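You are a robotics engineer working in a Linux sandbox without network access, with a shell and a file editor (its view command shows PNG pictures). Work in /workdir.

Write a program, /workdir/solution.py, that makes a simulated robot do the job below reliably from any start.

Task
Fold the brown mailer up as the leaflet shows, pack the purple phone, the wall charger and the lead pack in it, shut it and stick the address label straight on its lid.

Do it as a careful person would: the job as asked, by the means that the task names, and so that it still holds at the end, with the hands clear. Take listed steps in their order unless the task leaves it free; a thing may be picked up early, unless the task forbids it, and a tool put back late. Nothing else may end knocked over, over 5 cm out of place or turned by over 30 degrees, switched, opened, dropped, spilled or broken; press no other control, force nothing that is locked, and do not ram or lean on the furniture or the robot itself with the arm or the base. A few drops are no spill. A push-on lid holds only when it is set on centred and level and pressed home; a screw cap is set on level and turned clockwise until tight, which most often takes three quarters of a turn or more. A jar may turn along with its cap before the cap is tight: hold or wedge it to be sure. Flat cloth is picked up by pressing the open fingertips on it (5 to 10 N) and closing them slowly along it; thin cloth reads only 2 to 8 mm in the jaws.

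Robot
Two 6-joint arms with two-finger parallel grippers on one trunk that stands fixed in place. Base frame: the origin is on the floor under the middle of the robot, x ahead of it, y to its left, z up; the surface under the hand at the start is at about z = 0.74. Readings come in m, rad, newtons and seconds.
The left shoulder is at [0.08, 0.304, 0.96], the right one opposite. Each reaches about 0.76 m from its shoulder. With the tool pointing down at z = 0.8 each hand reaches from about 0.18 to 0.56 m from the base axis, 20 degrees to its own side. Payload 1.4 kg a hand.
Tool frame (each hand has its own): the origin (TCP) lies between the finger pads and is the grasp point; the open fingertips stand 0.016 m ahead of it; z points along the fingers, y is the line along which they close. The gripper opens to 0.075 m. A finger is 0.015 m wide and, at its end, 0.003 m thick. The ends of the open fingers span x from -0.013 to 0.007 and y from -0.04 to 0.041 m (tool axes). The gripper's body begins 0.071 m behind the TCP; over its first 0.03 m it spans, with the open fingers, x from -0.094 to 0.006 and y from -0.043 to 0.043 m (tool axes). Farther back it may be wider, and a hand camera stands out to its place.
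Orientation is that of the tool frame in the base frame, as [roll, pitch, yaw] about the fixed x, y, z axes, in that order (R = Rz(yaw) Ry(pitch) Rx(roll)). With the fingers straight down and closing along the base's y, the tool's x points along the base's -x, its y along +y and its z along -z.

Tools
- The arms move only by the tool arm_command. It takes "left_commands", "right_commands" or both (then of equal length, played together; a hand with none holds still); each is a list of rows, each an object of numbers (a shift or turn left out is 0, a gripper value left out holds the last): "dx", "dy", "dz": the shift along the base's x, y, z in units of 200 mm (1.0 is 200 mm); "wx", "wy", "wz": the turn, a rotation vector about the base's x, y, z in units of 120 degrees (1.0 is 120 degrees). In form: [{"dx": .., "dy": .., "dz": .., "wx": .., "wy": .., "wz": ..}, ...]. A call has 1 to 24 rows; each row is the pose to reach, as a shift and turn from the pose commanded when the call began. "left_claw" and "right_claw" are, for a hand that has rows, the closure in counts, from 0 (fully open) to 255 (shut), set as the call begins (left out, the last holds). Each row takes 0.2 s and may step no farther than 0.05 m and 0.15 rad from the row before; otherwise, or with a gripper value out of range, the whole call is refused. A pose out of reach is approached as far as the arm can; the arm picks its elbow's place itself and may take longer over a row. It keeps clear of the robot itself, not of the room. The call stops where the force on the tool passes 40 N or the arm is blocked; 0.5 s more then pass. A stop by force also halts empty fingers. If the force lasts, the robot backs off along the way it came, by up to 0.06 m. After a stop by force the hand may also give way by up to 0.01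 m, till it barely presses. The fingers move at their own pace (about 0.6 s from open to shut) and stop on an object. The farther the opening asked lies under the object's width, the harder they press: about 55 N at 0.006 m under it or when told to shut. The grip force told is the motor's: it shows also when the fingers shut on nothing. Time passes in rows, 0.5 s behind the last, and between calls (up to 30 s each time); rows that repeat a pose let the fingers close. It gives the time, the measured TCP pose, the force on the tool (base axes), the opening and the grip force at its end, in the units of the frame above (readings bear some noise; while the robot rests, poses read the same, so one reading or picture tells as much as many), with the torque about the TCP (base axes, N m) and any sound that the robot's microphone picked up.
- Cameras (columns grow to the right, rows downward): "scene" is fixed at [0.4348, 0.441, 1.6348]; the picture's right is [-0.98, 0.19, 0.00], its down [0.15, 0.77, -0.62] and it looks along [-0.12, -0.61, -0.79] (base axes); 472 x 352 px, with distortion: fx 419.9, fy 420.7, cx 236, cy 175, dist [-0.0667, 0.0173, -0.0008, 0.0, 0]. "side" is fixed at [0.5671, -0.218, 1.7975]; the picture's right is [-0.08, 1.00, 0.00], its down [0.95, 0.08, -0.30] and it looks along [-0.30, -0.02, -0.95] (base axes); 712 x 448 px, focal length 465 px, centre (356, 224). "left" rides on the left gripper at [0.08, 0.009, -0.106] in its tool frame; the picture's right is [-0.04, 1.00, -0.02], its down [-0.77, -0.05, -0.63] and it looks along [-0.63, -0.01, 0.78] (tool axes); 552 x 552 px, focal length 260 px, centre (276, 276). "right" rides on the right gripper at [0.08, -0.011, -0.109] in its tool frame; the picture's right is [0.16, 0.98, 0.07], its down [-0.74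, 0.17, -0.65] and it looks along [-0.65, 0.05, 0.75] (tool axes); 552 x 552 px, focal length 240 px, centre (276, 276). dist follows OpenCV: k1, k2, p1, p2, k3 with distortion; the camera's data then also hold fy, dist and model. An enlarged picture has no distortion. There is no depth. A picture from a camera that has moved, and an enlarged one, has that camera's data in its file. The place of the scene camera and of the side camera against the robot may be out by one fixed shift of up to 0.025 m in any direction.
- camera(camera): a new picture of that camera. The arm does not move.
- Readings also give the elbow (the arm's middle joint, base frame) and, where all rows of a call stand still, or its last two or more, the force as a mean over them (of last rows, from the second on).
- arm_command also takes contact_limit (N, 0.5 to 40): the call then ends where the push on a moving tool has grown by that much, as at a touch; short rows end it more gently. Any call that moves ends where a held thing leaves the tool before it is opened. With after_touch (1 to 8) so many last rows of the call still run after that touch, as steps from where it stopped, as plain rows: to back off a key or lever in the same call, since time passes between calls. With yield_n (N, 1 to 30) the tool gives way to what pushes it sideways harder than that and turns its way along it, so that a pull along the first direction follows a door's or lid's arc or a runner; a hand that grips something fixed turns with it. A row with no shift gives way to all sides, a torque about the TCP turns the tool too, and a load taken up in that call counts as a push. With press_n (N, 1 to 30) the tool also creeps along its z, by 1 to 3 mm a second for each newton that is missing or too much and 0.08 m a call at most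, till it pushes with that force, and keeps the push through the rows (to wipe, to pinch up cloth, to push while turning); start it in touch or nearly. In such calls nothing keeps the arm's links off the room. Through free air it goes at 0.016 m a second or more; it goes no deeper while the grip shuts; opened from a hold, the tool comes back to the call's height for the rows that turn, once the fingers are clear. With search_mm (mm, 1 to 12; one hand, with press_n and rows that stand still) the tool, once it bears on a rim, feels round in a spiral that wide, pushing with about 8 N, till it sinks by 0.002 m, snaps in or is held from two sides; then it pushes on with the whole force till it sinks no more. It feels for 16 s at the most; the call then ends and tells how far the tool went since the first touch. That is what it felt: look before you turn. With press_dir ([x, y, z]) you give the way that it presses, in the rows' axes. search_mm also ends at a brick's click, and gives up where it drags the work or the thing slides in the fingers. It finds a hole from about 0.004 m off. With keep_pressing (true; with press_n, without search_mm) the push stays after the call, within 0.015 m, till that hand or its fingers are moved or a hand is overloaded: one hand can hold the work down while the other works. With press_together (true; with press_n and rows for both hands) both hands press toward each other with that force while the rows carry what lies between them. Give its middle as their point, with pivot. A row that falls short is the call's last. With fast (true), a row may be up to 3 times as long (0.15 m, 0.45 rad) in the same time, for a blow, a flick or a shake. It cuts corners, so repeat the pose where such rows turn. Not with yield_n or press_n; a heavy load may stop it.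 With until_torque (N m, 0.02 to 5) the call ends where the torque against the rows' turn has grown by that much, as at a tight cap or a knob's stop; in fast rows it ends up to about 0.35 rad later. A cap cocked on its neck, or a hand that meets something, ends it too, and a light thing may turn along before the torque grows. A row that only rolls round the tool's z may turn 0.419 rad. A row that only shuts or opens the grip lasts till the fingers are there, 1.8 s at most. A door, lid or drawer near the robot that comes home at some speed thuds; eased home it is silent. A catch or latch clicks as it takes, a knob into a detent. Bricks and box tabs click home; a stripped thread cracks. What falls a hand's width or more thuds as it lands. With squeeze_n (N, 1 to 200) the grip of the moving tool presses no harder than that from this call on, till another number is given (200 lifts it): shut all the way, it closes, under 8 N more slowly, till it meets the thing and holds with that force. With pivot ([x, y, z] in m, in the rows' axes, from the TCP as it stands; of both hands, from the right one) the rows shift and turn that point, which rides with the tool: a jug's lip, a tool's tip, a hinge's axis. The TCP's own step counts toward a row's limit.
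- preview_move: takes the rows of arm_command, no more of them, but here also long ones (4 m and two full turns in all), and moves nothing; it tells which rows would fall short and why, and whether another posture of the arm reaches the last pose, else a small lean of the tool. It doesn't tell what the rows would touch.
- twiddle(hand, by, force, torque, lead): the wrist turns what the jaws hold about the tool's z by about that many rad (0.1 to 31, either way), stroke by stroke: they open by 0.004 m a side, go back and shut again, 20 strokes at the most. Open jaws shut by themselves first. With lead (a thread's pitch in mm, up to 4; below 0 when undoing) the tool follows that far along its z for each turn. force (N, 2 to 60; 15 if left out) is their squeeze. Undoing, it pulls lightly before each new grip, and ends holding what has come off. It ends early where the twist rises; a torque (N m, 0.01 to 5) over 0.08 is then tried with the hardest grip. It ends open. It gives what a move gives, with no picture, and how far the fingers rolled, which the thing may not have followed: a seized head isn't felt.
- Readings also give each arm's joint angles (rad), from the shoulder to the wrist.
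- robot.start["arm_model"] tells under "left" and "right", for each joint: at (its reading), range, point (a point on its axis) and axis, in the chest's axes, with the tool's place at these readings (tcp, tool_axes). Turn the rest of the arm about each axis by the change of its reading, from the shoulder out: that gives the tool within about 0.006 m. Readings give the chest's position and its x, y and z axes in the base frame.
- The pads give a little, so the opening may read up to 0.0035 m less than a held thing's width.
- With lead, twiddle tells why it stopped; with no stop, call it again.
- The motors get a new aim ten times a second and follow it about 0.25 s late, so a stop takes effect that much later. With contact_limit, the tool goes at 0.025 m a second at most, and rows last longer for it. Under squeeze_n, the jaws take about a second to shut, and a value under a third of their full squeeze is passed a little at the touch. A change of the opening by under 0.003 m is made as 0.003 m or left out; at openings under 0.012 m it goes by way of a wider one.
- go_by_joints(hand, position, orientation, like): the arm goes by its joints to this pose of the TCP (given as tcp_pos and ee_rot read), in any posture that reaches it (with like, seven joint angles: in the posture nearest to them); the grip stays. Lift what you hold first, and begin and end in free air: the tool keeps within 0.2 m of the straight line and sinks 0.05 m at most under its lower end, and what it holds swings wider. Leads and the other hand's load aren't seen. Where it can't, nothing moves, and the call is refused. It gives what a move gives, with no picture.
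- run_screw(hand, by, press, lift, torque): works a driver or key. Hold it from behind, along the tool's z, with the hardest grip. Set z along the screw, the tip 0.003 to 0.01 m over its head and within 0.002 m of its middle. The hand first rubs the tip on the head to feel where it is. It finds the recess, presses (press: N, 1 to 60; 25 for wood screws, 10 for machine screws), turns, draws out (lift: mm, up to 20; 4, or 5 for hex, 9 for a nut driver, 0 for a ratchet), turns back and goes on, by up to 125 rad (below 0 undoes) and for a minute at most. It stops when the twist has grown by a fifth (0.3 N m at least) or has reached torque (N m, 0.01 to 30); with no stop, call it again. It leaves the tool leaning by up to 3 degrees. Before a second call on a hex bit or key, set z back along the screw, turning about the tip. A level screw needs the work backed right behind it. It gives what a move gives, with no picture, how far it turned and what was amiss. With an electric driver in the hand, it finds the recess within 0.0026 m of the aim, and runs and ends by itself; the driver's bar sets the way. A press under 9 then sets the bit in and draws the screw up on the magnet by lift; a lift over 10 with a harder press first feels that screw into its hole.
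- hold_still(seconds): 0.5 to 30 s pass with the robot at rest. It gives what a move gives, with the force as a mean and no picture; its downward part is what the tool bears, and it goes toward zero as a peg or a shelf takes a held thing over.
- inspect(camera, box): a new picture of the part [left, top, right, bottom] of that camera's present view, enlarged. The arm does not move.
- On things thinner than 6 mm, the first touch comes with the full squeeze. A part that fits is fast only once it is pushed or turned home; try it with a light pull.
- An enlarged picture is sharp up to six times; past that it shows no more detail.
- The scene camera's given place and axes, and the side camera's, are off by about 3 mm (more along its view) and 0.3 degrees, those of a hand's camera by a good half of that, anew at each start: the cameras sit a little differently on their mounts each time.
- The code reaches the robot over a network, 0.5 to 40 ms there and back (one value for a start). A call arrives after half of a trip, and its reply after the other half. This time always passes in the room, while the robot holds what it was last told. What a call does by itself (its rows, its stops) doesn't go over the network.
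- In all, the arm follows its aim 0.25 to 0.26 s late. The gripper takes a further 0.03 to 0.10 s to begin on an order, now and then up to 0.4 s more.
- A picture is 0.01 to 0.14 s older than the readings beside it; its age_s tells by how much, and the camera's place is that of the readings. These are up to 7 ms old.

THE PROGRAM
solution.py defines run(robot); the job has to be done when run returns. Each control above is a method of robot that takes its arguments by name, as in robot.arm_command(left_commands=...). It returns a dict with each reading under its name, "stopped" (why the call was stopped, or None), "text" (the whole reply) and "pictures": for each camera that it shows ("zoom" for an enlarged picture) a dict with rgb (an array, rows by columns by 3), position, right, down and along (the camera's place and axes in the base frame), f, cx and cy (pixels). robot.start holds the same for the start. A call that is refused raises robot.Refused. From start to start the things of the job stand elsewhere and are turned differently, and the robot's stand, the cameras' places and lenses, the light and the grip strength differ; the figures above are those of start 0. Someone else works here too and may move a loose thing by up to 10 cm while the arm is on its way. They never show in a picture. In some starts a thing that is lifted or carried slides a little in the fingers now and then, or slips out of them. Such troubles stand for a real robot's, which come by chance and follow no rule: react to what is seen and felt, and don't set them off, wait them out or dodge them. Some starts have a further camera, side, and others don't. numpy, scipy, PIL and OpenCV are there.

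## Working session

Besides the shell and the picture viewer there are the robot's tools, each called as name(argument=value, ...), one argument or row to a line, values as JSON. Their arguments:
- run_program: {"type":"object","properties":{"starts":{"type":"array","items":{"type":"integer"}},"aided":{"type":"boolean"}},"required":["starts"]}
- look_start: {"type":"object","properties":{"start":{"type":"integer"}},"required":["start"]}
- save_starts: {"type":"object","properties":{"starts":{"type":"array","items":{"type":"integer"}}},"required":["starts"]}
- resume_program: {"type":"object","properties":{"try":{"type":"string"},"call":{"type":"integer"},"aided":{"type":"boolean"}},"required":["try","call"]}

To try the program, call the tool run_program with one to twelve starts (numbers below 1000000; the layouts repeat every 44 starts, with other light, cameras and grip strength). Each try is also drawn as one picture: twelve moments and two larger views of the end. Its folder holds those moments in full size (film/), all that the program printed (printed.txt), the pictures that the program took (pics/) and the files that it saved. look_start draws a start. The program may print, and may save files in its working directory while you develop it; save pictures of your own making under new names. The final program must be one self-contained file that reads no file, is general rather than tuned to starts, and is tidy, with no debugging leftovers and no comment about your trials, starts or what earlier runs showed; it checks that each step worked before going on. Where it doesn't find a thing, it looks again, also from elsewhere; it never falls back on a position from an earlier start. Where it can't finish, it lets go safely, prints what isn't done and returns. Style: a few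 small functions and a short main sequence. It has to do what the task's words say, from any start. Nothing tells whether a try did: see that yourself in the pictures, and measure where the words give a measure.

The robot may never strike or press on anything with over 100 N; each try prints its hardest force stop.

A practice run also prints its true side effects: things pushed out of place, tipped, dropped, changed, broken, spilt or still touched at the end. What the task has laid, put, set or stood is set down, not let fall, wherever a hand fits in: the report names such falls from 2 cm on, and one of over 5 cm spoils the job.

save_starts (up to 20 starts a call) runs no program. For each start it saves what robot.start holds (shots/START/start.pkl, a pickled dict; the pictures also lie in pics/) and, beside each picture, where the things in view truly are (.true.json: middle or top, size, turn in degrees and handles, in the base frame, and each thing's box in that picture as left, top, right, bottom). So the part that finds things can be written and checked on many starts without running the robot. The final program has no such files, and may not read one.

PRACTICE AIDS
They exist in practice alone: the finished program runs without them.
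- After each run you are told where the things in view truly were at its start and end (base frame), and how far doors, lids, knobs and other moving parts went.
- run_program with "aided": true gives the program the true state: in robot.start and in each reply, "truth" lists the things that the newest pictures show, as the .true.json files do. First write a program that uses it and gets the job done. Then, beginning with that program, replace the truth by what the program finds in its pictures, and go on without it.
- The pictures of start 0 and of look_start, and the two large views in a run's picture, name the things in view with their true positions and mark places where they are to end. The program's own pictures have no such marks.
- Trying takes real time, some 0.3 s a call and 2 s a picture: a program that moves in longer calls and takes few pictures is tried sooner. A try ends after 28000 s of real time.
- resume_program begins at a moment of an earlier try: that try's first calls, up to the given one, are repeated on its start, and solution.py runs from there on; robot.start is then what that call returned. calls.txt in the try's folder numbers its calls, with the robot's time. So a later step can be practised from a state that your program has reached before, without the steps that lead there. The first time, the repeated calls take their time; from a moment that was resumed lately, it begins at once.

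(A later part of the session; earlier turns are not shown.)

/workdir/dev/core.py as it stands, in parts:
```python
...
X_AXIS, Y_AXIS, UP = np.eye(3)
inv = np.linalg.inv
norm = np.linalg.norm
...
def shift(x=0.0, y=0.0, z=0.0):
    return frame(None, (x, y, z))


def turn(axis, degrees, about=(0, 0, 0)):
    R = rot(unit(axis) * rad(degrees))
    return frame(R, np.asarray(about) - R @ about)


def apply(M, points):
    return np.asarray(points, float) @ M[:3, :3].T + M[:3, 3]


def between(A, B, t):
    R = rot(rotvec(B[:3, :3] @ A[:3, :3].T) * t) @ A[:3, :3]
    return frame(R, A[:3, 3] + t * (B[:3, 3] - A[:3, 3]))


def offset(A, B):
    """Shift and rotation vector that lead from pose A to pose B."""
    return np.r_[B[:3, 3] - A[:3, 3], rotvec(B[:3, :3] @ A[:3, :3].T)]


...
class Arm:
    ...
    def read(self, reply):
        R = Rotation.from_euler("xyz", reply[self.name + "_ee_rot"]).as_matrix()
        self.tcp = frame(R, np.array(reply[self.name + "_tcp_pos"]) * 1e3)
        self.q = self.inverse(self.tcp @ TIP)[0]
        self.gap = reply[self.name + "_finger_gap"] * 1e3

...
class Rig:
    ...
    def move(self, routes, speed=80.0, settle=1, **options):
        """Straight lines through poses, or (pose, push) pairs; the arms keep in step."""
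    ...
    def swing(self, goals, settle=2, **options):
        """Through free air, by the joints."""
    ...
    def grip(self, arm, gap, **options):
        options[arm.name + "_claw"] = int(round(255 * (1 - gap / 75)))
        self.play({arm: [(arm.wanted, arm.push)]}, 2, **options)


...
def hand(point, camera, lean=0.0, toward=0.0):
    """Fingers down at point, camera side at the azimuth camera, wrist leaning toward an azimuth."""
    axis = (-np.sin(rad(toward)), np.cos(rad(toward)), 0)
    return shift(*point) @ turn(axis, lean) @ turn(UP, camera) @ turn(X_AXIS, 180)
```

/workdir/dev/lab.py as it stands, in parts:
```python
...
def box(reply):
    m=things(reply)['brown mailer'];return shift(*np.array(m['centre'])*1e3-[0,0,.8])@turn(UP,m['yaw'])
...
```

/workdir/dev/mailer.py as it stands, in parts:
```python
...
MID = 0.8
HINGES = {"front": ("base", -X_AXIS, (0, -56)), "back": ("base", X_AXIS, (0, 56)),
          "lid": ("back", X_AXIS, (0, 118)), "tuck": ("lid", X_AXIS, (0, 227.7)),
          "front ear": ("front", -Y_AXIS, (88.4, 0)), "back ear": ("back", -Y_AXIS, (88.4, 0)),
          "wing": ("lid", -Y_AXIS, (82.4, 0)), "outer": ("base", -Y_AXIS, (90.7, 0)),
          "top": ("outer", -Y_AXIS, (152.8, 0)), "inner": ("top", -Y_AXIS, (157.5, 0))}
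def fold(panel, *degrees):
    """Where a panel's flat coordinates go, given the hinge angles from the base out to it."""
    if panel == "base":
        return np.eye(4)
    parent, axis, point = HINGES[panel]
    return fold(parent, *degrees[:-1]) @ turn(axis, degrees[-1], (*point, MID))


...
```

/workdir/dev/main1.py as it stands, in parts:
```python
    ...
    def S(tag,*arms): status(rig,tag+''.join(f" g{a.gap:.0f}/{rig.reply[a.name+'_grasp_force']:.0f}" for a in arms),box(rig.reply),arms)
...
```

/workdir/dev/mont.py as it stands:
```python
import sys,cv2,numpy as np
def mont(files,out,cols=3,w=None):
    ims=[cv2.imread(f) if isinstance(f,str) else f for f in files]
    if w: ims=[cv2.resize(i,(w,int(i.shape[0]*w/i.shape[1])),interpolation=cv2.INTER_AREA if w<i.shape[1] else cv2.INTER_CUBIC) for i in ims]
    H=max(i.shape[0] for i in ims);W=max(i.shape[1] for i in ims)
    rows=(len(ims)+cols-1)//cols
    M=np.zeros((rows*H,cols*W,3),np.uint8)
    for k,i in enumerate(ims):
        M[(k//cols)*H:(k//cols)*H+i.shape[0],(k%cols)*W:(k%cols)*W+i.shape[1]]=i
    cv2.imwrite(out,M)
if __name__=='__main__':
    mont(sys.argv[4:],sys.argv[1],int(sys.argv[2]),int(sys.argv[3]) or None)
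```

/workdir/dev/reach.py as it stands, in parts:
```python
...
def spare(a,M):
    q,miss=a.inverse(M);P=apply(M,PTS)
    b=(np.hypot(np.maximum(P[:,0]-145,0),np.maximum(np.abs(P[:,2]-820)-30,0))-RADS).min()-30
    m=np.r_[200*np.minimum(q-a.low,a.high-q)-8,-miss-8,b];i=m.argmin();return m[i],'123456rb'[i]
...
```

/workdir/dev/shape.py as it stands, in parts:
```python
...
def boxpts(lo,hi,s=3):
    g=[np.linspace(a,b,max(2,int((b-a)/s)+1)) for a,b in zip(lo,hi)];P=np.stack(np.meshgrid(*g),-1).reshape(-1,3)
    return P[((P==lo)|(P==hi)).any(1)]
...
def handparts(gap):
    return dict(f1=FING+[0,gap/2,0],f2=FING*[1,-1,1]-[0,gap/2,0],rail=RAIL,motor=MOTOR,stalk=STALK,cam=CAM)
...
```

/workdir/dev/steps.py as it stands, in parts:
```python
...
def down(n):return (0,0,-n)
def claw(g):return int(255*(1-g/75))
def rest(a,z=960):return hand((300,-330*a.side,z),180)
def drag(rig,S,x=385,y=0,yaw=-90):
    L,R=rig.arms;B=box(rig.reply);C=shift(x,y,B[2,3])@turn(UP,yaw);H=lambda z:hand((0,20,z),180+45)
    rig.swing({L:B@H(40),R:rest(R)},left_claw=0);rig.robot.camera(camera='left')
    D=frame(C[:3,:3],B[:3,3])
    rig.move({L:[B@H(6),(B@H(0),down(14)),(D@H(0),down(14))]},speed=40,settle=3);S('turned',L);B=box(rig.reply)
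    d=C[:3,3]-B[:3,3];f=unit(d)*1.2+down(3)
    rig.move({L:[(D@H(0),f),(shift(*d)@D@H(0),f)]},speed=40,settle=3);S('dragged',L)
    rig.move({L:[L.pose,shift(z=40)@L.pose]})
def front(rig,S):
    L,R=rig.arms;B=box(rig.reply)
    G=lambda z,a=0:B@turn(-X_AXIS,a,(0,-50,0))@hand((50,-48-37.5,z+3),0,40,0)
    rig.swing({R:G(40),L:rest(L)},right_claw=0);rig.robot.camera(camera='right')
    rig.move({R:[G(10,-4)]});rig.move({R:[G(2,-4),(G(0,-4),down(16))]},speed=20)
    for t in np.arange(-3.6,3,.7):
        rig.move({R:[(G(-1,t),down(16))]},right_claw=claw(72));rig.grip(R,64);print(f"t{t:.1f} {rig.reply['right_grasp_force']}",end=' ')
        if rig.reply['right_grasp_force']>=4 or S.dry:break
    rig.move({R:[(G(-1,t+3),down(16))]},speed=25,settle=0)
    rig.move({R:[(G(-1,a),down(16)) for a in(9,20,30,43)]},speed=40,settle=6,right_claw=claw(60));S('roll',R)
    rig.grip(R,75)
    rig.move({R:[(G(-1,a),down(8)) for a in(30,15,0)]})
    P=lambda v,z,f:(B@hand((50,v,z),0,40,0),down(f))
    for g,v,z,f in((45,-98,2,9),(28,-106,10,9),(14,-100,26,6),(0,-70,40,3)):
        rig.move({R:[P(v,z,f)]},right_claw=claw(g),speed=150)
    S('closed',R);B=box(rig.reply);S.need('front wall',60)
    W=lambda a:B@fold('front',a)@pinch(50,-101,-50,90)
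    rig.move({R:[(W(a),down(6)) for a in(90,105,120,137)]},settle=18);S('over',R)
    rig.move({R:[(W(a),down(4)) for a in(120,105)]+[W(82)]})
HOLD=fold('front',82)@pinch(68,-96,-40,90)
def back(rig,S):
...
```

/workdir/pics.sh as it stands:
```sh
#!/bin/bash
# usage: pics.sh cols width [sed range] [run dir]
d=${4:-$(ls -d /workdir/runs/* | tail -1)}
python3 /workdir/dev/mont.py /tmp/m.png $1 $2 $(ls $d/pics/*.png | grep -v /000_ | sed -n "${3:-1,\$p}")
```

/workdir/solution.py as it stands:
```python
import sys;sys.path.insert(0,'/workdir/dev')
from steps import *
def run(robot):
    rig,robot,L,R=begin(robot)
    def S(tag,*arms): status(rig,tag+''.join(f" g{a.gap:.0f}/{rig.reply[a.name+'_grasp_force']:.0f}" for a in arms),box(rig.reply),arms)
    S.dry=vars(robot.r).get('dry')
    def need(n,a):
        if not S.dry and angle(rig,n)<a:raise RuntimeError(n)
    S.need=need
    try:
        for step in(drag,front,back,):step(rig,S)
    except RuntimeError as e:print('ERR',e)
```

```bash
cd /workdir && cat dev/dry.py dev/reach.py dev/util.py dev/shape.py
```

```text
# kinematic dry run of solution.py: python3 dev/dry.py start...
import sys;sys.path[:0]=['/workdir/dev','/workdir']
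import core,lab,util,shape,numpy as np,traceback,io,contextlib
from core import *
def line():
    return [f.lineno for f in traceback.extract_stack() if f.filename.endswith(('solution.py','steps.py'))]
seen={}
def warn(kind,val,info=''):
    k=(kind,tuple(line()))
    if k not in seen or val<seen[k][0]:seen[k]=(val,info)
core.unreachable=lambda a,q,m:warn('REACH '+a.name,-m,np.degrees(q).round())
def play(self,paths,settle=1,**o):
    for a in self.arms:
        if a.name+'_claw' in o:a.gap=75*(1-o[a.name+'_claw']/255)
    n=max(map(len,paths.values()));self.reply['t']=round(self.reply['t']+.2*(n+settle)+.5,1)
    for i in sorted({*range(0,n,3),n-1}):
        for a,p in paths.items():a.command(*p[min(i,len(p)-1)]);a.q=a.wanted
        P={a:{k:apply(a.mount,v[::3]) for k,v in shape.parts(a,a.q+a.offsets,a.gap).items()} for a in self.arms}
        N={a:{k:v[::3] for k,v in shape.parts(a,a.aim,a.gap).items()} for a in self.arms}
        d=shape.nearest(*P.values())
        if d[0]<10:warn('HANDS',d[0],d[1:])
        for a,b in(self.arms,self.arms[::-1]):
            d=shape.nearest({k:N[a][k] for k in('j4','j5','fore')},N[b])
            if d[0]<40:warn('ARMS',d[0],d[1:])
        for a in paths:
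            for k,v in N[a].items():
                b=np.hypot(np.maximum(v[:,0]-145,0),np.maximum(np.abs(v[:,2]-820)-30,0)).min()
                if b<30:warn('BEAM '+a.name,b,k)
                z=P[a][k][:,2].min()-TZ
                if z<(-4 if k in('f1','f2') else 6):warn('TABLE '+a.name,z,k)
core.Rig.play=play
class Robot:
    def __init__(s,st):
        s.start=util.start(st);s.start['truth']=list(util.truth(st).values())
    def __getattr__(s,k):return lambda **o:s.start
lab.tolog=lambda:None
for arg in sys.argv[1:]:
    arg,*at=arg.split('@')
    st=int(lab.re.search(r'start(\d+)',arg).group(1)) if ':' in arg else int(arg)
    lab.startno=lambda:st
    sys.modules.pop('solution',None);sys.modules.pop('steps',None);import solution
    r=Robot(st);TZ=lab.box(r.start)[2,3]
    if ':' in arg:
        d,c=arg.split(':');r.start=[v[2] for v in lab.pickle.load(open(f'/workdir/runs/{d}/state.pkl','rb')).values() if v[0]==int(c)][0]
    if at:
        x,y,w=map(float,at[0].split(','));m=lab.things(r.start)['brown mailer'];m['centre']=[x/1e3,y/1e3,m['centre'][2]];m['yaw']=w
    seen.clear();r.dry=True
    with contextlib.redirect_stdout(io.StringIO()):solution.run(r)
    print('start',st,*at,'t',r.start['t'])
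    for (k,l),(v,i) in seen.items():print(' ',k,l,round(v),i)
from lab import *
from mailer import *
_s=util.start(4);AL,AR=Arm(_s,'left'),Arm(_s,'right')
PTS=np.array([(-94,45,-90),(-94,-45,-90),(8,45,-90),(8,-45,-90),(84,0,-126),(-44,0,-130),(-44,0,-200),(0,0,0)]);RADS=np.array([7,7,7,7,25,30,35,5])
def spare(a,M):
    q,miss=a.inverse(M);P=apply(M,PTS)
    b=(np.hypot(np.maximum(P[:,0]-145,0),np.maximum(np.abs(P[:,2]-820)-30,0))-RADS).min()-30
    m=np.r_[200*np.minimum(q-a.low,a.high-q)-8,-miss-8,b];i=m.argmin();return m[i],'123456rb'[i]
def rmap(title,*sets,yaws=(-90,)):
    """sets: (arm, poses in box frame). rows x 420..300, cols y 120..-120"""
    print(title)
    for x in(420,390,360,330,300):
        o=f'{x} '
        for a,poses in sets:
            for yaw in yaws:
                for y in range(120,-121,-30):
                    m,k=min(spare(a,shift(x,y,740)@turn(UP,yaw)@P) for P in poses);o+='#' if m>0 else k if m>-15 else '.'
                o+=' '
            o+='| '
        print(o)
import json,cv2,numpy as np,glob,pickle
def load(png):
    c=json.load(open(png[:-4]+'.json'));c['rgb']=cv2.imread(png)[:,:,::-1].copy();return c
def proj(p,X):
    d=np.asarray(X,float)-np.array(p['position']);z=d@np.array(p['along'])
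    x=(d@np.array(p['right']))/z;y=(d@np.array(p['down']))/z
    if p.get('dist') is not None:
        k1,k2,p1,p2,k3=p['dist'];r=x*x+y*y;g=1+k1*r+k2*r*r+k3*r**3
        x,y=x*g+2*p1*x*y+p2*(r+2*x*x),y*g+p1*(r+2*y*y)+2*p2*x*y
    return np.stack([p['cx']+p['f']*x,p['cy']+p.get('fy',p['f'])*y],-1)
def truth(s):
    d={}
    for f in sorted(glob.glob(f'/workdir/shots/{s}/pics/*.true.json')):
        for t in json.load(open(f))['things']: d.setdefault(t['name'],t)
    return d
def start(s): return pickle.load(open(f'/workdir/shots/{s}/start.pkl','rb'))
from core import *
from scipy.spatial import cKDTree
def boxpts(lo,hi,s=3):
    g=[np.linspace(a,b,max(2,int((b-a)/s)+1)) for a,b in zip(lo,hi)];P=np.stack(np.meshgrid(*g),-1).reshape(-1,3)
    return P[((P==lo)|(P==hi)).any(1)]
def cyl(a,b,r,s=4):
    a=np.array(a,float);b=np.array(b,float);d=unit(b-a);e=unit(np.cross(d,[.3,.5,.8]));f=np.cross(d,e);t=np.linspace(0,2*np.pi,int(6.3*r/s))
    ring=np.outer(np.cos(t),e)+np.outer(np.sin(t),f)
    return np.vstack([a+(b-a)*k+ring*r for k in np.linspace(0,1,int(norm(b-a)/s)+2)]+[c+ring*r*k for c in(a,b) for k in(.25,.5,.75)])
def finger(s=2):
    P=[]
    for h in np.arange(0,79,s):
        x0=np.interp(h,[0,40,56,67,78],[-6,-43,-67,-93,-94]);t=np.interp(h,[0,40,60,78],[3,9,15,19])
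        for x in np.linspace(x0,5,int((5-x0)/s)+1):P+=[(x,0,-h),(x,t,-h)]
        for y in np.linspace(0,t,4):P+=[(x0,y,-h),(5,y,-h)]
    return np.array(P)
FING=finger()
RAIL=boxpts((-94,-45,-97),(8,45,-84));MOTOR=cyl((-44,0,-96),(-44,0,-210),29);STALK=boxpts((-20,-4,-126),(80,4,-118))
CAM=apply(shift(84,0,-126)@turn(Y_AXIS,-40),boxpts((-11,-16,-11),(11,16,11)))
def handparts(gap):
    return dict(f1=FING+[0,gap/2,0],f2=FING*[1,-1,1]-[0,gap/2,0],rail=RAIL,motor=MOTOR,stalk=STALK,cam=CAM)
def parts(arm,q,gap):
    M,ax,p=arm.chain(q);d={k:apply(M,v) for k,v in handparts(gap).items()}
    o=unit(p[4]-apply(M,(-44,0,-182.5)))
    d['j5']=cyl(p[4]-o*10,p[4]+o*35,30);d['j4']=cyl(p[3]-ax[3]*35,p[3]+ax[3]*35,30);d['fore']=cyl(p[2],p[3],28,8);d['upper']=cyl(p[1],p[2],35,10)
    return d
def nearest(A,B):
    nb=sum([[k]*len(v) for k,v in B.items()],[]);t=cKDTree(np.vstack(list(B.values())));best=(999,'','')
    for k,v in A.items():
        d,i=t.query(v,distance_upper_bound=min(best[0],120));j=d.argmin()
        if d[j]<best[0]:best=(d[j],k,nb[i[j]])
    return best
```

View /workdir/start0/pics/000_scene.png

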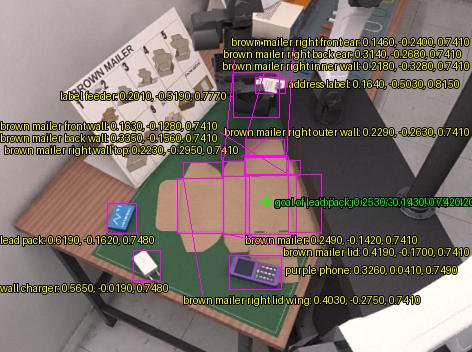

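```bash
cd /workdir && ./last; ls runs/035_start11 runs/035_start11/*/ | head -50; cat runs/033_start8/log.txt | cut -c1-200; cat runs/034_start8/log.txt | cut -c1-200
```

```text
## /workdir/runs/035_start11
#3 turned g75/0: [360, 11, 740] -104 |l [-1. 16.9 -2.8] f[0.2 -0.3 -12.3]
#4 dragged g75/0: [363, 10, 740] -104 |l [2.6 45.6 -1.9] f[-0.1 0.6 -2.2]
t-3.6 12.5 #13 roll g60/0: [365, 9, 740] -104 F=47.9 |r [53.2 -72. 21.6] f[-1.2 -0.7 -13.8]
STOP stopped in row 2 (right hand): the held thing left the tool; the commanded pose is now the
#20 closed g0/40: [383, -1, 740] -100 F=15.6 |r [50.2 -99.8 29.4] f[-0.1 -0.5 0.3]
ERR front wall
runs/035_start11:
calls.txt
film
film.png
log.txt
pics
printed.txt
solution.py
state.pkl

runs/035_start11/film/:
00_0s.png
01_7s.png
02_7s.png
03_16s.png
04_16s.png
05_22s.png
06_22s.png
07_27s.png
08_27s.png
09_33s.png
10_33s.png
11_35s.png

runs/035_start11/pics/:
000_left.json
000_left.png
000_right.json
000_right.png
000_scene.json
000_scene.png
000_side.json
000_side.png
002_left.json
002_left.png
009_right.json
009_right.png
resumed 032_start8 5 0.18
t-3.6 2.2 t-2.9 3.8 t-2.2 3.7 t-1.5 4.8 #19 roll g61/0: M[364, 13, 742] -94 t0 F=45.3 |l [-49.5 -73.5 21.7] f[0.7 0.3 -14.2]
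#21 back g74/0: M[364, 13, 742] -94 t0 F=19 |l [-50.2 -91.3 3.4] f[2.2 1.2 -11. ]
#22 close g45/4: M[373, 9, 742] -94 t0 F=20.4 |l [-49.9 -90.2 5.6] f[-0.3 -1.7 -7.4]
#23 close g29/6: M[382, 6, 742] -93 t0 F=28.3 |l [-48.2 -97.4 13.4] f[-4.4 -3.5 -1.1]
#24 close g16/10: M[381, 7, 742] -93 t0 F=46.2 |l [-48.4 -91.2 29.2] f[-1.8 -2.6 -3.1]
#25 close g2/14: M[363, 10, 743] -94 t1 F=85.5 |l [-47.6 -60.6 46.3] f[1.3 -0.8 -5. ]
#26 deep g2/15: M[363, 10, 743] -94 t1 F=85.5 |l [-47.7 -60.7 46.3] f[1.4 -0.7 -5.2]
#27 over g2/14: M[371, 6, 742] -93 t0 F=134 |l [-49.1 -24.6 31.5] f[0.5 -1.7 -6.4]
#29 up g40/0: M[356, 6, 742] -94 t0 F=73.6 |l [-49.8 -53.9 47.7] f[0. 0.2 0.1]
#32 rolled g2/54: M[367, 31, 768] -92 t11 F=82.8 lt=8.5 |l [-50.9 -61.8 31.1] f[-1.5 -1.6 -2.6]
#37 pinched g0/37: M[367, 31, 768] -92 t11 F=82.8 lt=8.4 |r [100.8 76.4 93.2] f[-0.4 -0.1 -0.3]
#38 lift30 g2/54 g0/38: M[367, 31, 768] -92 t11 F=82.7 lt=8.4 |l [-51. -62.1 31.1] f[-1. -1.4 -3.6] |r [92.9 71.9 104.7] f[0.3 0.4 0.8]
#39 lift60 g2/54 g0/37: M[367, 31, 768] -92 t11 F=82.7 lt=8.3 |l [-51. -62.1 31. ] f[-1.1 -1.5 -3.6] |r [83.8 58.7 116.1] f[0.9 -0.1 0.4]
#40 lift85 g2/54 g0/38: M[367, 31, 768] -92 t11 F=82.7 lt=8.3 |l [-51. -62.1 31. ] f[-1.1 -1.5 -3.6] |r [83. 44.6 118.5] f[0.1 0.3 0.1]
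#3 turned g75/0: M[348, 12, 742] -94 t0 |l [-1.4 17.9 -2.4] f[0.4 -0.2 -12. ]
#4 dragged g75/0: M[364, 15, 742] -94 t0 |l [-8.3 45.5 -1.6] f[-0.2 0.7 -1.2]
ERR ["right hand out of reach, approached as far as the arm can: row 9 (row 9: the arm would meet the robot's body; short by 0.009 m and 0.035 rad)"]
```

```bash
cd /workdir && python3 - <<'E'
s=open('dev/steps.py').read()
a=s.index('def drag');b=s.index('def front')
s=s[:a]+'''def drag(rig,S,x=385,y=15,yaw=-90):
    L,R=rig.arms;B=box(rig.reply);C=shift(x,y,B[2,3])@turn(UP,yaw);H=lambda a,z:hand((125*a.side,0,z),90,0,0)
    rig.swing({a:B@H(a,40) for a in(L,R)},left_claw=250,right_claw=250)
    rig.move({a:[B@H(a,6),(B@H(a,0),down(7))] for a in(L,R)},speed=40,settle=2);S('down',L,R)
    rig.move({a:[(between(B,C,t)@H(a,0),down(7)) for t in(.25,.5,.75,1)] for a in(L,R)},speed=40,settle=3);S('dragged',L,R)
    e={a:offset(a.pose,a.goal)[:2] for a in(L,R)}
    rig.move({a:[(shift(*e[a])@a.goal,down(7))] for a in(L,R)},speed=40,settle=3);S('dragged',L,R)
    rig.move({a:[a.pose,shift(z=40)@a.pose] for a in(L,R)});S('up')
'''+s[b:]
a=s.index("    rig.grip(R,75)\n");b=s.index("    S('closed',R)")
s=s[:a]+'''    rig.grip(R,75)
    rig.move({R:[(G(-1,a),down(8)) for a in(30,15,0)]});S('rest',R)
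    rig.move({R:[(G(-1,0)@shift(y=-0),down(14))]},right_claw=claw(56),settle=3);S('second',R)
    rig.move({R:[(G(-1,a),down(14)) for a in(15,30,43)]},speed=60,settle=4);S('roll',R)
    rig.grip(R,75)
    rig.move({R:[(G(-1,a),down(8)) for a in(30,15,0)]});S('rest',R)
    P=lambda v,z,f:(B@hand((50,v,z),0,40,0),down(f))
    for w in(33,43,58,90):
        g=27/np.tan(rad(w));rig.move({R:[P(-56-62*np.cos(rad(w))+g/2,62*np.sin(rad(w))-31,7)]},right_claw=claw(g),speed=150);S('sc',R)
'''+s[b:]
open('dev/steps.py','w').write(s)
E
./steps drag,front,back 4@385,15,-90; ./steps drag 4;  ./steps drag,front,back
```

```text
start 4 385,15,-90 t 99.6
  REACH left (11, 8) -115 [  29.   24.  119.   37.   88. -151.]
  REACH right (11, 8) -107 [  33.   27.  114.   39.   88. -149.]
  REACH left (11, 9) -115 [  29.   25.  120.   35.   88. -151.]
  REACH right (11, 9) -107 [  33.   32.  116.   32.   88. -149.]
  REACH left (11, 10) -115 [  29.   30.  121.   28.   88. -151.]
  REACH right (11, 10) -107 [  33.   33.  116.   31.   88. -149.]
  REACH left (11, 12) -114 [  30.   30.  121.   28.   88. -151.]
  REACH right (11, 12) -106 [  34.   33.  116.   31.   88. -148.]
  REACH left (11, 13) -114 [  29.   24.  119.   37.   89. -151.]
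  REACH right (11, 13) -106 [  34.   27.  114.   39.   89. -148.]
  BEAM left (11, 55) 23 cam
start 4 t 14.1
  REACH left (11, 8) -193 [  27.   36.   99.   45.   88. -173.]
  REACH right (11, 8) -34 [  34.   25.  119.   38.   88. -128.]
  REACH left (11, 9) -193 [  27.   37.   99.   43.   88. -173.]
  REACH right (11, 9) -34 [  34.   30.  121.   30.   88. -128.]
  REACH left (11, 10) -187 [  27.   40.  103.   37.   88. -172.]
  REACH right (11, 10) -107 [  33.   33.  116.   31.   88. -149.]
  REACH left (11, 12) -114 [  30.   30.  121.   28.   88. -151.]
  REACH right (11, 12) -108 [  33.   33.  116.   31.   88. -149.]
  REACH left (11, 13) -114 [  29.   24.  119.   37.   89. -151.]
  REACH right (11, 13) -108 [  33.   27.  114.   39.   89. -149.]
```

```bash
cd /workdir && sed -i 's/hand((125\*a.side,0,z),90,0,0)/hand((125*a.side,0,z),-90+45*a.side,0,0)/' dev/steps.py; ./steps drag 4;  ./steps drag,front,back
```

```text
start 4 t 13.3
```

run_program(
  starts=[4],
  aided=true,
)

```text
start 4: the program ran to its end; ended at 75 s after 43 calls; force stops 0; side effects: mailer front is still touched; mailer right front ear is still touched; mailer left back ear is still touched; mailer left dust is still touched; picture: runs/036_start4/film.png
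truly, at the start (base frame, m): brown mailer middle [0.408, -0.012, 0.743], turned -110.0 degrees; purple phone middle [0.622, 0.203, 0.75], turned -127.0 degrees; brown mailer inside top [0.412, -0.013, 0.744], turned -110.0 degrees; wall charger middle [0.33, 0.228, 0.75], turned -94.0 degrees; lead pack middle [0.555, 0.292, 0.75], turned -172.0 degrees; address label middle [0.488, -0.35, 0.817], turned -110.0 degrees; blue phone plug middle [0.396, -0.473, 0.746], turned -95.0 degrees; blue usb plug middle [0.391, -0.528, 0.747], turned -95.0 degrees; blue lead middle [0.286, -0.491, 0.744]; black banana plug middle [0.388, -0.586, 0.748], turned -95.0 degrees; black lead middle [0.275, -0.604, 0.744]; black banana plug middle [0.383, -0.642, 0.748], turned -95.0 degrees; label feeder middle [0.526, -0.364, 0.78], turned -110.0 degrees; red banana plug middle [0.378, -0.701, 0.748], turned -95.0 degrees; brown mailer right inner wall middle [0.344, -0.189, 0.743], turned to 0.0 degrees (shut 90.0, open 0.0); brown mailer right wall top middle [0.355, -0.158, 0.743], turned to 0.0 degrees (shut 90.0, open 0.0)
truly, at the end (base frame, m): brown mailer middle [0.386, 0.026, 0.747], turned -94.0 degrees; purple phone middle [0.622, 0.203, 0.75], turned -127.0 degrees; brown mailer inside top [0.39, 0.025, 0.748], turned -94.0 degrees; wall charger middle [0.329, 0.228, 0.75], turned -96.0 degrees; lead pack middle [0.555, 0.292, 0.75], turned -172.0 degrees; address label middle [0.488, -0.35, 0.817], turned -110.0 degrees; brown mailer left back ear middle [0.429, 0.135, 0.773], turned to 3.1 degrees (shut 90.0, open 0.0); brown mailer right front ear middle [0.321, -0.084, 0.772], turned to 1.2 degrees (shut 90.0, open 0.0); brown mailer left outer wall middle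 [0.394, 0.147, 0.75], turned to -1.8 degrees (shut 90.0, open 0.0); brown mailer left wall top middle [0.396, 0.181, 0.751], turned to 0.1 degrees (shut 90.0, open 0.0); brown mailer left inner wall middle [0.398, 0.213, 0.751], turned to 0.0 degrees (shut 90.0, open 0.0); brown mailer right lid wing middle [0.373, -0.083, 0.841], turned to 1.3 degrees (shut 90.0, open 0.0); brown mailer front wall middle [0.328, 0.028, 0.777], turned to 85.1 degrees (shut 90.0, open 0.0); brown mailer right outer wall middle [0.379, -0.096, 0.743], turned to 2.0 degrees (shut 90.0, open 0.0); brown mailer left lid wing middle [0.378, 0.126, 0.846], turned to 24.4 degrees (shut 90.0, open 0.0); brown mailer left front ear middle [0.335, 0.141, 0.78], turned to -0.2 degrees (shut 90.0, open 0.0)
truly, parts that move: brown mailer right inner wall turns from 90 (shut) to 0 (open) degrees: 0 at the start, 0 to 1.6 on the way, 1.6 at the end; brown mailer right wall top turns from 90 (shut) to 0 (open) degrees: 0 at the start, 0 to 2.6 on the way, 2.6 at the end; brown mailer left outer wall turns from 90 (shut) to 0 (open) degrees: -0 at the start, -1.8 to 0.1 on the way, -1.8 at the end; brown mailer right outer wall turns from 90 (shut) to 0 (open) degrees: -0 at the start, -0 to 2 on the way, 2 at the end; brown mailer left wall top turns from 90 (shut) to 0 (open) degrees: 0 at the start, 0 to 0.1 on the way, 0.1 at the end; brown mailer left inner wall turns from 90 (shut) to 0 (open) degrees: 0 at the start, 0 to 0 on the way, 0 at the end; brown mailer left front ear turns from 90 (shut) to 0 (open) degrees: -0 at the start, -0.2 to 0.3 on the way, -0.2 at the end; brown mailer left back ear turns from 90 (shut) to 0 (open) degrees: 0 at the start, 0 to 26 on the way, 3.1 at the end
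```

```bash
cd /workdir && ./last
```

```text
## /workdir/runs/036_start4
#2 down g2/0 g2/0: [408, -12, 743] -110 |l [-124.3 -4.3 -2. ] f[0.1 0.2 -4.8] |r [125.6 -0.7 -1.1] f[-0.1 0. -6.8]
#3 dragged g2/0 g2/0: [394, 3, 743] -101 |l [-125.5 -12.9 -0.4] f[-0.7 -2.6 -5.2] |r [125.6 1.5 -0.9] f[-1.4 1.3 -7.3]
#4 dragged g2/0 g2/0: [388, 13, 743] -95 |l [-126. -15.8 -0.3] f[-1. -2.3 -5.1] |r [123.7 2.8 -1. ] f[-1.5 1.8 -6.1]
#5 up: [388, 13, 743] -95 
t-3.6 2.3 t-2.9 5.3 #15 roll g59/0: [389, 14, 743] -94 F=14.8 |r [53.5 -76.9 21.1] f[-0.5 0. -14. ]
#17 rest g75/0: [389, 14, 743] -94 F=12.6 |r [50.1 -94.7 3.9] f[-0.4 1.2 -8.7]
#18 second g57/7: [387, 13, 743] -95 F=12.1 |r [52. -89.7 1.6] f[1. -0. -10.2]
#19 roll g57/9: [387, 12, 743] -95 F=54.6 |r [50.5 -74.3 21.8] f[0. 0.4 -12. ]
#21 rest g75/0: [387, 12, 743] -95 F=18.8 |r [50.3 -93.8 4.2] f[-1.3 1.6 -9.8]
#22 sc g42/3: [395, 16, 743] -95 F=22.6 |r [50.2 -91.3 8.5] f[0.6 -0.4 -5.5]
#23 sc g30/4: [403, 18, 743] -96 F=30 |r [50.1 -94.1 15.9] f[2.6 -1. -3.9]
#24 sc g18/7: [406, 20, 743] -95 F=42.4 |r [50.2 -92.6 27.6] f[2.5 -1.2 -5.1]
#25 sc g2/17: [408, 22, 743] -95 F=85.9 |r [50.7 -60.2 46. ] f[-1.3 -0.8 -11.4]
#25 closed g2/17: [408, 22, 743] -95 F=85.9 |r [50.7 -60.2 46. ] f[-1.3 -0.8 -11.4]
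#27 over g2/17: [414, 25, 743] -95 F=137 |r [51.2 -21.5 31.5] f[-0.1 -1.5 -6.4]
#31 hold g2/58: [404, 26, 744] -95 t1 F=81.4 |r [69.9 -61.8 39.6] f[1.6 -0.6 2. ]
#32 rolled g2/58: [409, 17, 792] -96 t13 F=80.1 |r [78.9 -56.7 31.4] f[-2.4 -0.5 -1. ]
#36 pinched g1/58: [406, 17, 792] -96 t13 F=81.6 lbe=20.2 |l [-111.8 92.9 22.1] f[-0.6 -0.7 0.5]
#37 lift(10, 30, 25) g1/58: [401, 23, 781] -97 t14 F=79.3 lbe=26 |l [-110.8 84.2 30.3] f[-0.6 -1.3 -4.5]
#38 lift(5, 60, 18) g1/58: [401, 25, 765] -97 t8 F=80.8 lbe=20.6 |l [-114.9 65.4 34.6] f[0.6 -0.7 -5.8]
#39 lift(0, 90, 0) g1/58: [396, 24, 751] -97 t4 F=85.3 lbe=4.3 rt=2.6 |l [-119.2 56.1 32.8] f[1.9 0.6 -8.9]
#40 lift(0, 110, 0) g1/58: [392, 26, 751] -96 t4 F=85.8 lbe=4.5 |l [-119.5 45.7 32.1] f[5.8 4.8 -13.1]
#41 lift(0, 135, 0) g1/58: [386, 26, 747] -94 t2 F=85.1 lbe=3.1 lw=24.4 |l [-120.8 38. 22.8] f[8.5 9.6 -11.8]
ERR back wall
```

```bash
cd /workdir && ls runs/036_start4/pics runs/036_start4/film; ./pics.sh 2 600 '2,4p'
```

```text
runs/036_start4/film:
00_0s.png
01_7s.png
02_18s.png
03_24s.png
04_30s.png
05_37s.png
06_50s.png
07_55s.png
08_62s.png
09_67s.png
10_75s.png
11_75s.png

runs/036_start4/pics:
000_left.json
000_left.png
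000_right.json
000_right.png
000_scene.json
000_scene.png
000_side.json
000_side.png
010_right.json
010_right.png
044_left.json
044_left.png
054_scene.json
054_scene.png
055_left.json
055_left.png
```

View /tmp/m.png

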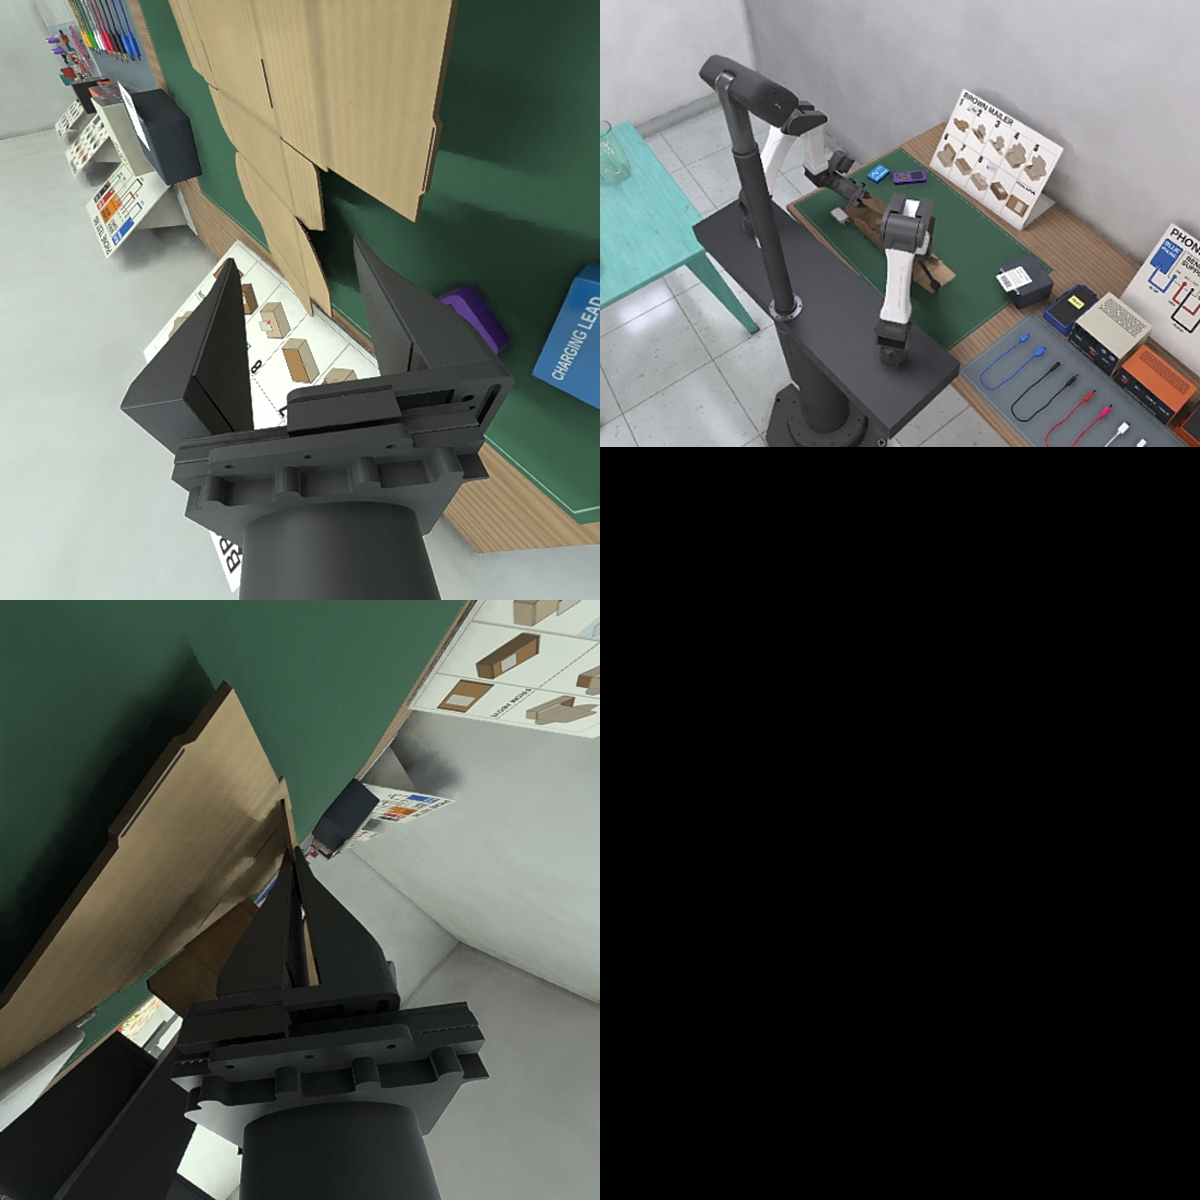

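```bash
cd /workdir
cat >> dev/mailer.py <<'E'


EAR = [(88.4, 58), (136, 58), (140, 62), (140, 100.3), (115, 114.5), (88.4, 116)]
OUTLINES = {"base": [(-90.7, -56), (90.7, -56), (90.7, 56), (-90.7, 56)],
            "front": [(-88.4, -117.6), (88.4, -117.6), (88.4, -56), (-88.4, -56)],
            "back": [(-88.4, 56), (88.4, 56), (88.4, 118), (-88.4, 118)],
            "lid": [(-82.4, 118), (82.4, 118), (82.4, 227.7), (-82.4, 227.7)],
            "tuck": [(-78.3, 227.7), (78.3, 227.7), (78.3, 262), (58, 284), (-58, 284), (-78.3, 262)],
            "front ear": [(x, -y) for x, y in EAR[::-1]], "back ear": EAR,
            "wing": [(82.4, 120.4), (98.5, 124.2), (108.7, 131.2), (119.6, 142.3), (136, 165.8), (136, 203.4), (82.4, 222.4)],
            "outer": [(90.7, -56.8), (152.8, -56.8), (152.8, 56.8), (90.7, 56.8)],
            "top": [(152.8, -54), (157.5, -54), (157.5, 54), (152.8, 54)],
            "inner": [(157.5, -53.5), (217.4, -50.5), (217.4, 50.5), (157.5, 53.5)]}
E
sed -n 1,40p dev/flatfit.py
cat > dev/clear.py <<'E'
from reach import *
import shape,itertools
from matplotlib_free import inside
E
cat > dev/clear.py <<'E'
from reach import *
import shape,itertools
def chainof(p):return [] if p=='base' else chainof(HINGES[p][0])+[p]
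ABBR=dict(F='front',B='back',L='lid',T='tuck',fe='front ear',be='back ear',w='wing',o='outer',t='top',i='inner')
def panels(**ang):
    """angles by abbreviation; side panels: fe= both, rfe= / lfe= one side"""
    out={}
    for k,p in [('base','base'),*ABBR.items()]:
        for s,pre in((1,''),) if k in('base','F','B','L','T') else((1,'r'),(-1,'l')):
            A={v:ang.get(pre+kk,ang.get(kk,0)) for kk,v in ABBR.items()}
            out[pre+k]=(np.diag([s,1,1,1])@fold(p,*[A[c] for c in chainof(p)]),np.array(OUTLINES[p],float))
    return out
def pdist(P,M,poly):
    Q=apply(inv(M),P);a=poly;e=np.roll(poly,-1,0)-poly;d=Q[:,None,:2]-a
    t=np.clip((d*e).sum(2)/(e*e).sum(1),0,1);r=norm(d-t[...,None]*e,axis=2).min(1)
    r[((e[:,0]*d[...,1]-e[:,1]*d[...,0])>=0).all(1)]=0
    return np.hypot(r,Q[:,2]-MID)-MID
def thin(P,s):return P[np.unique((P/s).round(),axis=0,return_index=True)[1]]
_F=thin(shape.FING,4);_H={k:thin(v,9) for k,v in shape.handparts(0).items() if k[0]!='f'};_H['rail']=shape.boxpts((-94,-45,-97),(8,45,-84),8)
def parts(gap,hmin=0):
    F=_F[_F[:,2]<=-hmin];return dict(f=np.vstack([F+[0,gap/2,0],F*[1,-1,1]-[0,gap/2,0]]),**_H)
def clear(H,PN,gap=0,skip=(),hmin=0):
    """sorted (distance, part, panel); skip = panels the fingers may touch"""
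    out=[]
    for k,v in parts(gap,hmin).items():
        P=apply(H,v);c=P.mean(0);r=norm(P-c,axis=1).max()
        if k!='f' or 'table' not in skip:out.append((round(P[:,2].min()),k,'table'))
        for n,(M,poly) in PN.items():
            if (k=='f' and n in skip) or pdist(c[None],M,poly)[0]>r+45:continue
            out.append((round(pdist(P,M,poly).min()),k,n))
    return sorted(out)
def reachof(H,side,boxes=((370,0),(400,0),(385,30),(385,-30))):
    return min((round(m),k) for m,k in(spare(AR if side>0 else AL,shift(x,y,740)@turn(UP,-90)@H) for x,y in boxes))
E
cat > /tmp/a.py <<'E'
import sys;sys.path.insert(0,'/workdir/dev')
from clear import *
for ear,y,key in(('back ear',90,'rbe'),('front ear',-90,'rfe')):
  for e in(-15,20,60,100,140):
    PN=panels(F=88,B=82,**{key:max(e,0)});p=apply(fold(ear,82 if y>0 else 88,e),(122,y,-4));res=[]
    for tw in(-60,-45,-30,-15,0,15):
      for lean in(35,50,62):
        for c in(-90,-60,-30,0):
          H=hand(p,tw+c,lean,tw);r=reachof(H,1)
          if r[0]<0:continue
          a=clear(H,PN,0,(key,))[0];b=clear(H,{key:PN[key]},0,hmin=30)[0]
          res.append((min(a[0],b[0]+12,r[0]+15),tw,lean,c,a,b[0],r))
    print(ear,e,p);[print('  ',*x) for x in sorted(res)[::-1][:3]]
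E
python3 /tmp/a.py
```

```text
import numpy as np,cv2
from kin import *
from scipy.ndimage import map_coordinates
from scipy.optimize import least_squares
HALF=[(0,-106.6),(5.3,-108),(9.3,-112),(11,-117.6),(88.4,-117.6),(90,-116),(115,-114.5),(140,-100.3),(140,-62),(136,-58),(136,-56.8),(152.8,-56.8),(153.2,-53.7),(217.4,-50.5),
 (217.4,-41),(219.4,-38.5),(219.4,-21),(217.4,-18.5),(217.4,18.5),(219.4,21),(219.4,38.5),(217.4,41),(217.4,50.5),(153.2,53.7),(152.8,56.8),(136,56.8),(136,58),(140,62),(140,100.3),(115,114.5),(90,116),(88,118),(83,118),(83,120.4),
 (91,121.3),(98.5,124.2),(108.7,131.2),(119.6,142.3),(128,153),(136,165.8),(136,203.4),(83,222.4),(82.4,227.7),(78.3,227.7),(78.3,262),(76.7,270.4),(71.9,277.6),(64.7,282.3),(56.3,284),(0,284)]
OUT=np.array(HALF+[(-u,v) for u,v in HALF[-2:0:-1]])/1e3
def samples(P,step=.004,z=0):
    X=[];N=[]
    for a,b in zip(P,np.roll(P,-1,0)):
        L=np.linalg.norm(b-a)
        if L<.005:continue
        n=max(1,int(L/step));d=(b-a)/L
        for t in (np.arange(n)+.5)/n: X.append([*(a+(b-a)*t),z]);N.append([d[0],d[1],0])
    return np.array(X),np.array(N)
SX,SD=samples(OUT)
def campose(p): return T(Ro.from_matrix(np.array([p['right'],p['down'],p['along']]).T).as_matrix(),p['position'])
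def pj(p,M,X):
    Y=(X-M[:3,3])@M[:3,:3];return np.array([p['cx']-.5,p['cy']-.5])+p['f']*Y[:,:2]/np.maximum(Y[:,2:],1e-3)
def card(p):
    f=cv2.GaussianBlur(p['rgb'].astype(np.float32),(0,0),.7)
    return f,(f[...,0]-f[...,1])/(f[...,0]+f[...,1]+20)
def fit(p,M,dbg=None):
    f,c=card(p);M0=M.copy()
    for rad,sc in((40,8),(25,4),(14,2),(7,1),(4,.5),(4,.4)):
        u=pj(p,M,SX);o=np.cross(SD,[0,0,1]);t=pj(p,M,SX+SD*1e-3)-u;t/=np.linalg.norm(t,axis=1)[:,None];n=np.c_[t[:,1],-t[:,0]]
        n*=np.sign(((pj(p,M,SX+o*1e-3)-u)*n).sum(1))[:,None]
        X=SX.copy();X[((M[:3,3]-SX)*o).sum(1)>0,2]-=.0016
        u=pj(p,M,X)
        s=np.arange(-rad-3,rad+4);P=u[:,None]+s[None,:,None]*n[:,None]
        v=map_coordinates(c,[P[...,1],P[...,0]],order=1,cval=np.nan)
        R=map_coordinates(f[...,0],[P[...,1],P[...,0]],order=1,cval=np.nan)
        ok=(v[:,:-6]>.0)&(v[:,6:]<-.1)
        g=np.nan_to_num(R[:,2:-4]-R[:,4:-2])
        sco=g*ok*(1-.5*np.abs(s[3:-3])/rad)
        i=np.clip(sco.argmax(1),1,2*rad-1);a=np.arange(len(u));good=sco[a,i]>8
        d=i-rad+np.clip(.5*(g[a,i-1]-g[a,i+1])/(g[a,i-1]-2*g[a,i]+g[a,i+1]-1e-9),-1,1)
        tg=(u+d[:,None]*n)[good];ng=n[good];Xg=X[good]
        def upd(x): return M@T(rot(x[3:]),x[:3])
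back ear -15 [119.6  73.9  32.6]
   23 15 62 -60 (29, 'f', 'table') 13 (8, 'r')
   21 0 62 -90 (30, 'f', 'table') 9 (69, 'r')
   20 0 62 -60 (29, 'f', 'table') 8 (78, 'r')
back ear 20 [121.6  53.8  35.4]
   27 15 62 -90 (30, 'f', 'B') 15 (17, 'r')
   23 15 62 -60 (23, 'f', 'rw') 14 (28, 'r')
   23 0 62 -60 (25, 'f', 'rw') 11 (83, '5')
back ear 60 [109.4  34.3  38.2]
   29 -15 62 -90 (29, 'f', 'B') 19 (93, '5')
   26 0 62 -90 (26, 'rail', 'rw') 22 (83, '5')
   26 -30 62 -90 (30, 'f', 'B') 14 (76, 'b')
back ear 100 [87.3 27.1 39.2]
   27 -30 62 -90 (27, 'f', 'B') 26 (69, 'b')
   26 -45 62 -60 (26, 'f', 'rw') 21 (53, 'b')
   25 -60 35 -90 (25, 'rail', 'rfe') 15 (95, '6')
back ear 140 [65.7 35.7 38. ]
   20 -60 50 0 (20, 'f', 'B') 21 (75, 'b')
   16 -60 62 -30 (16, 'stalk', 'rfe') 17 (60, 'b')
   13 -45 50 0 (13, 'rail', 'rw') 19 (99, 'b')
front ear -15 [119.6 -70.5  34.3]
   29 -30 50 0 (29, 'f', 'F') 19 (24, 'b')
   26 -15 50 0 (29, 'f', 'F') 14 (55, 'b')
   25 -15 50 -30 (29, 'f', 'F') 13 (22, 'b')
front ear 20 [121.6 -50.2  35. ]
   28 -30 50 0 (28, 'f', 'F') 17 (45, 'b')
   28 -45 50 0 (28, 'f', 'F') 19 (13, 'b')
   28 -45 35 -90 (29, 'f', 'F') 16 (15, 'b')
front ear 60 [109.4 -30.5  35.7]
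   30 -15 62 -90 (30, 'f', 'F') 24 (30, 'b')
   30 -15 50 -30 (30, 'f', 'F') 19 (62, 'b')
   30 -15 50 -90 (30, 'f', 'F') 22 (34, 'b')
front ear 100 [ 87.3 -23.3  36. ]
   28 15 50 0 (28, 'f', 'F') 18 (78, '6')
   28 0 50 0 (28, 'f', 'F') 16 (120, 'b')
   28 -15 62 -90 (28, 'f', 'F') 24 (37, 'b')
front ear 140 [ 65.7 -31.9  35.7]
   21 15 35 -30 (21, 'f', 'F') 12 (125, 'b')
   20 15 50 0 (20, 'f', 'F') 13 (99, '6')
   18 15 35 0 (18, 'f', 'F') 9 (116, 'b')
```

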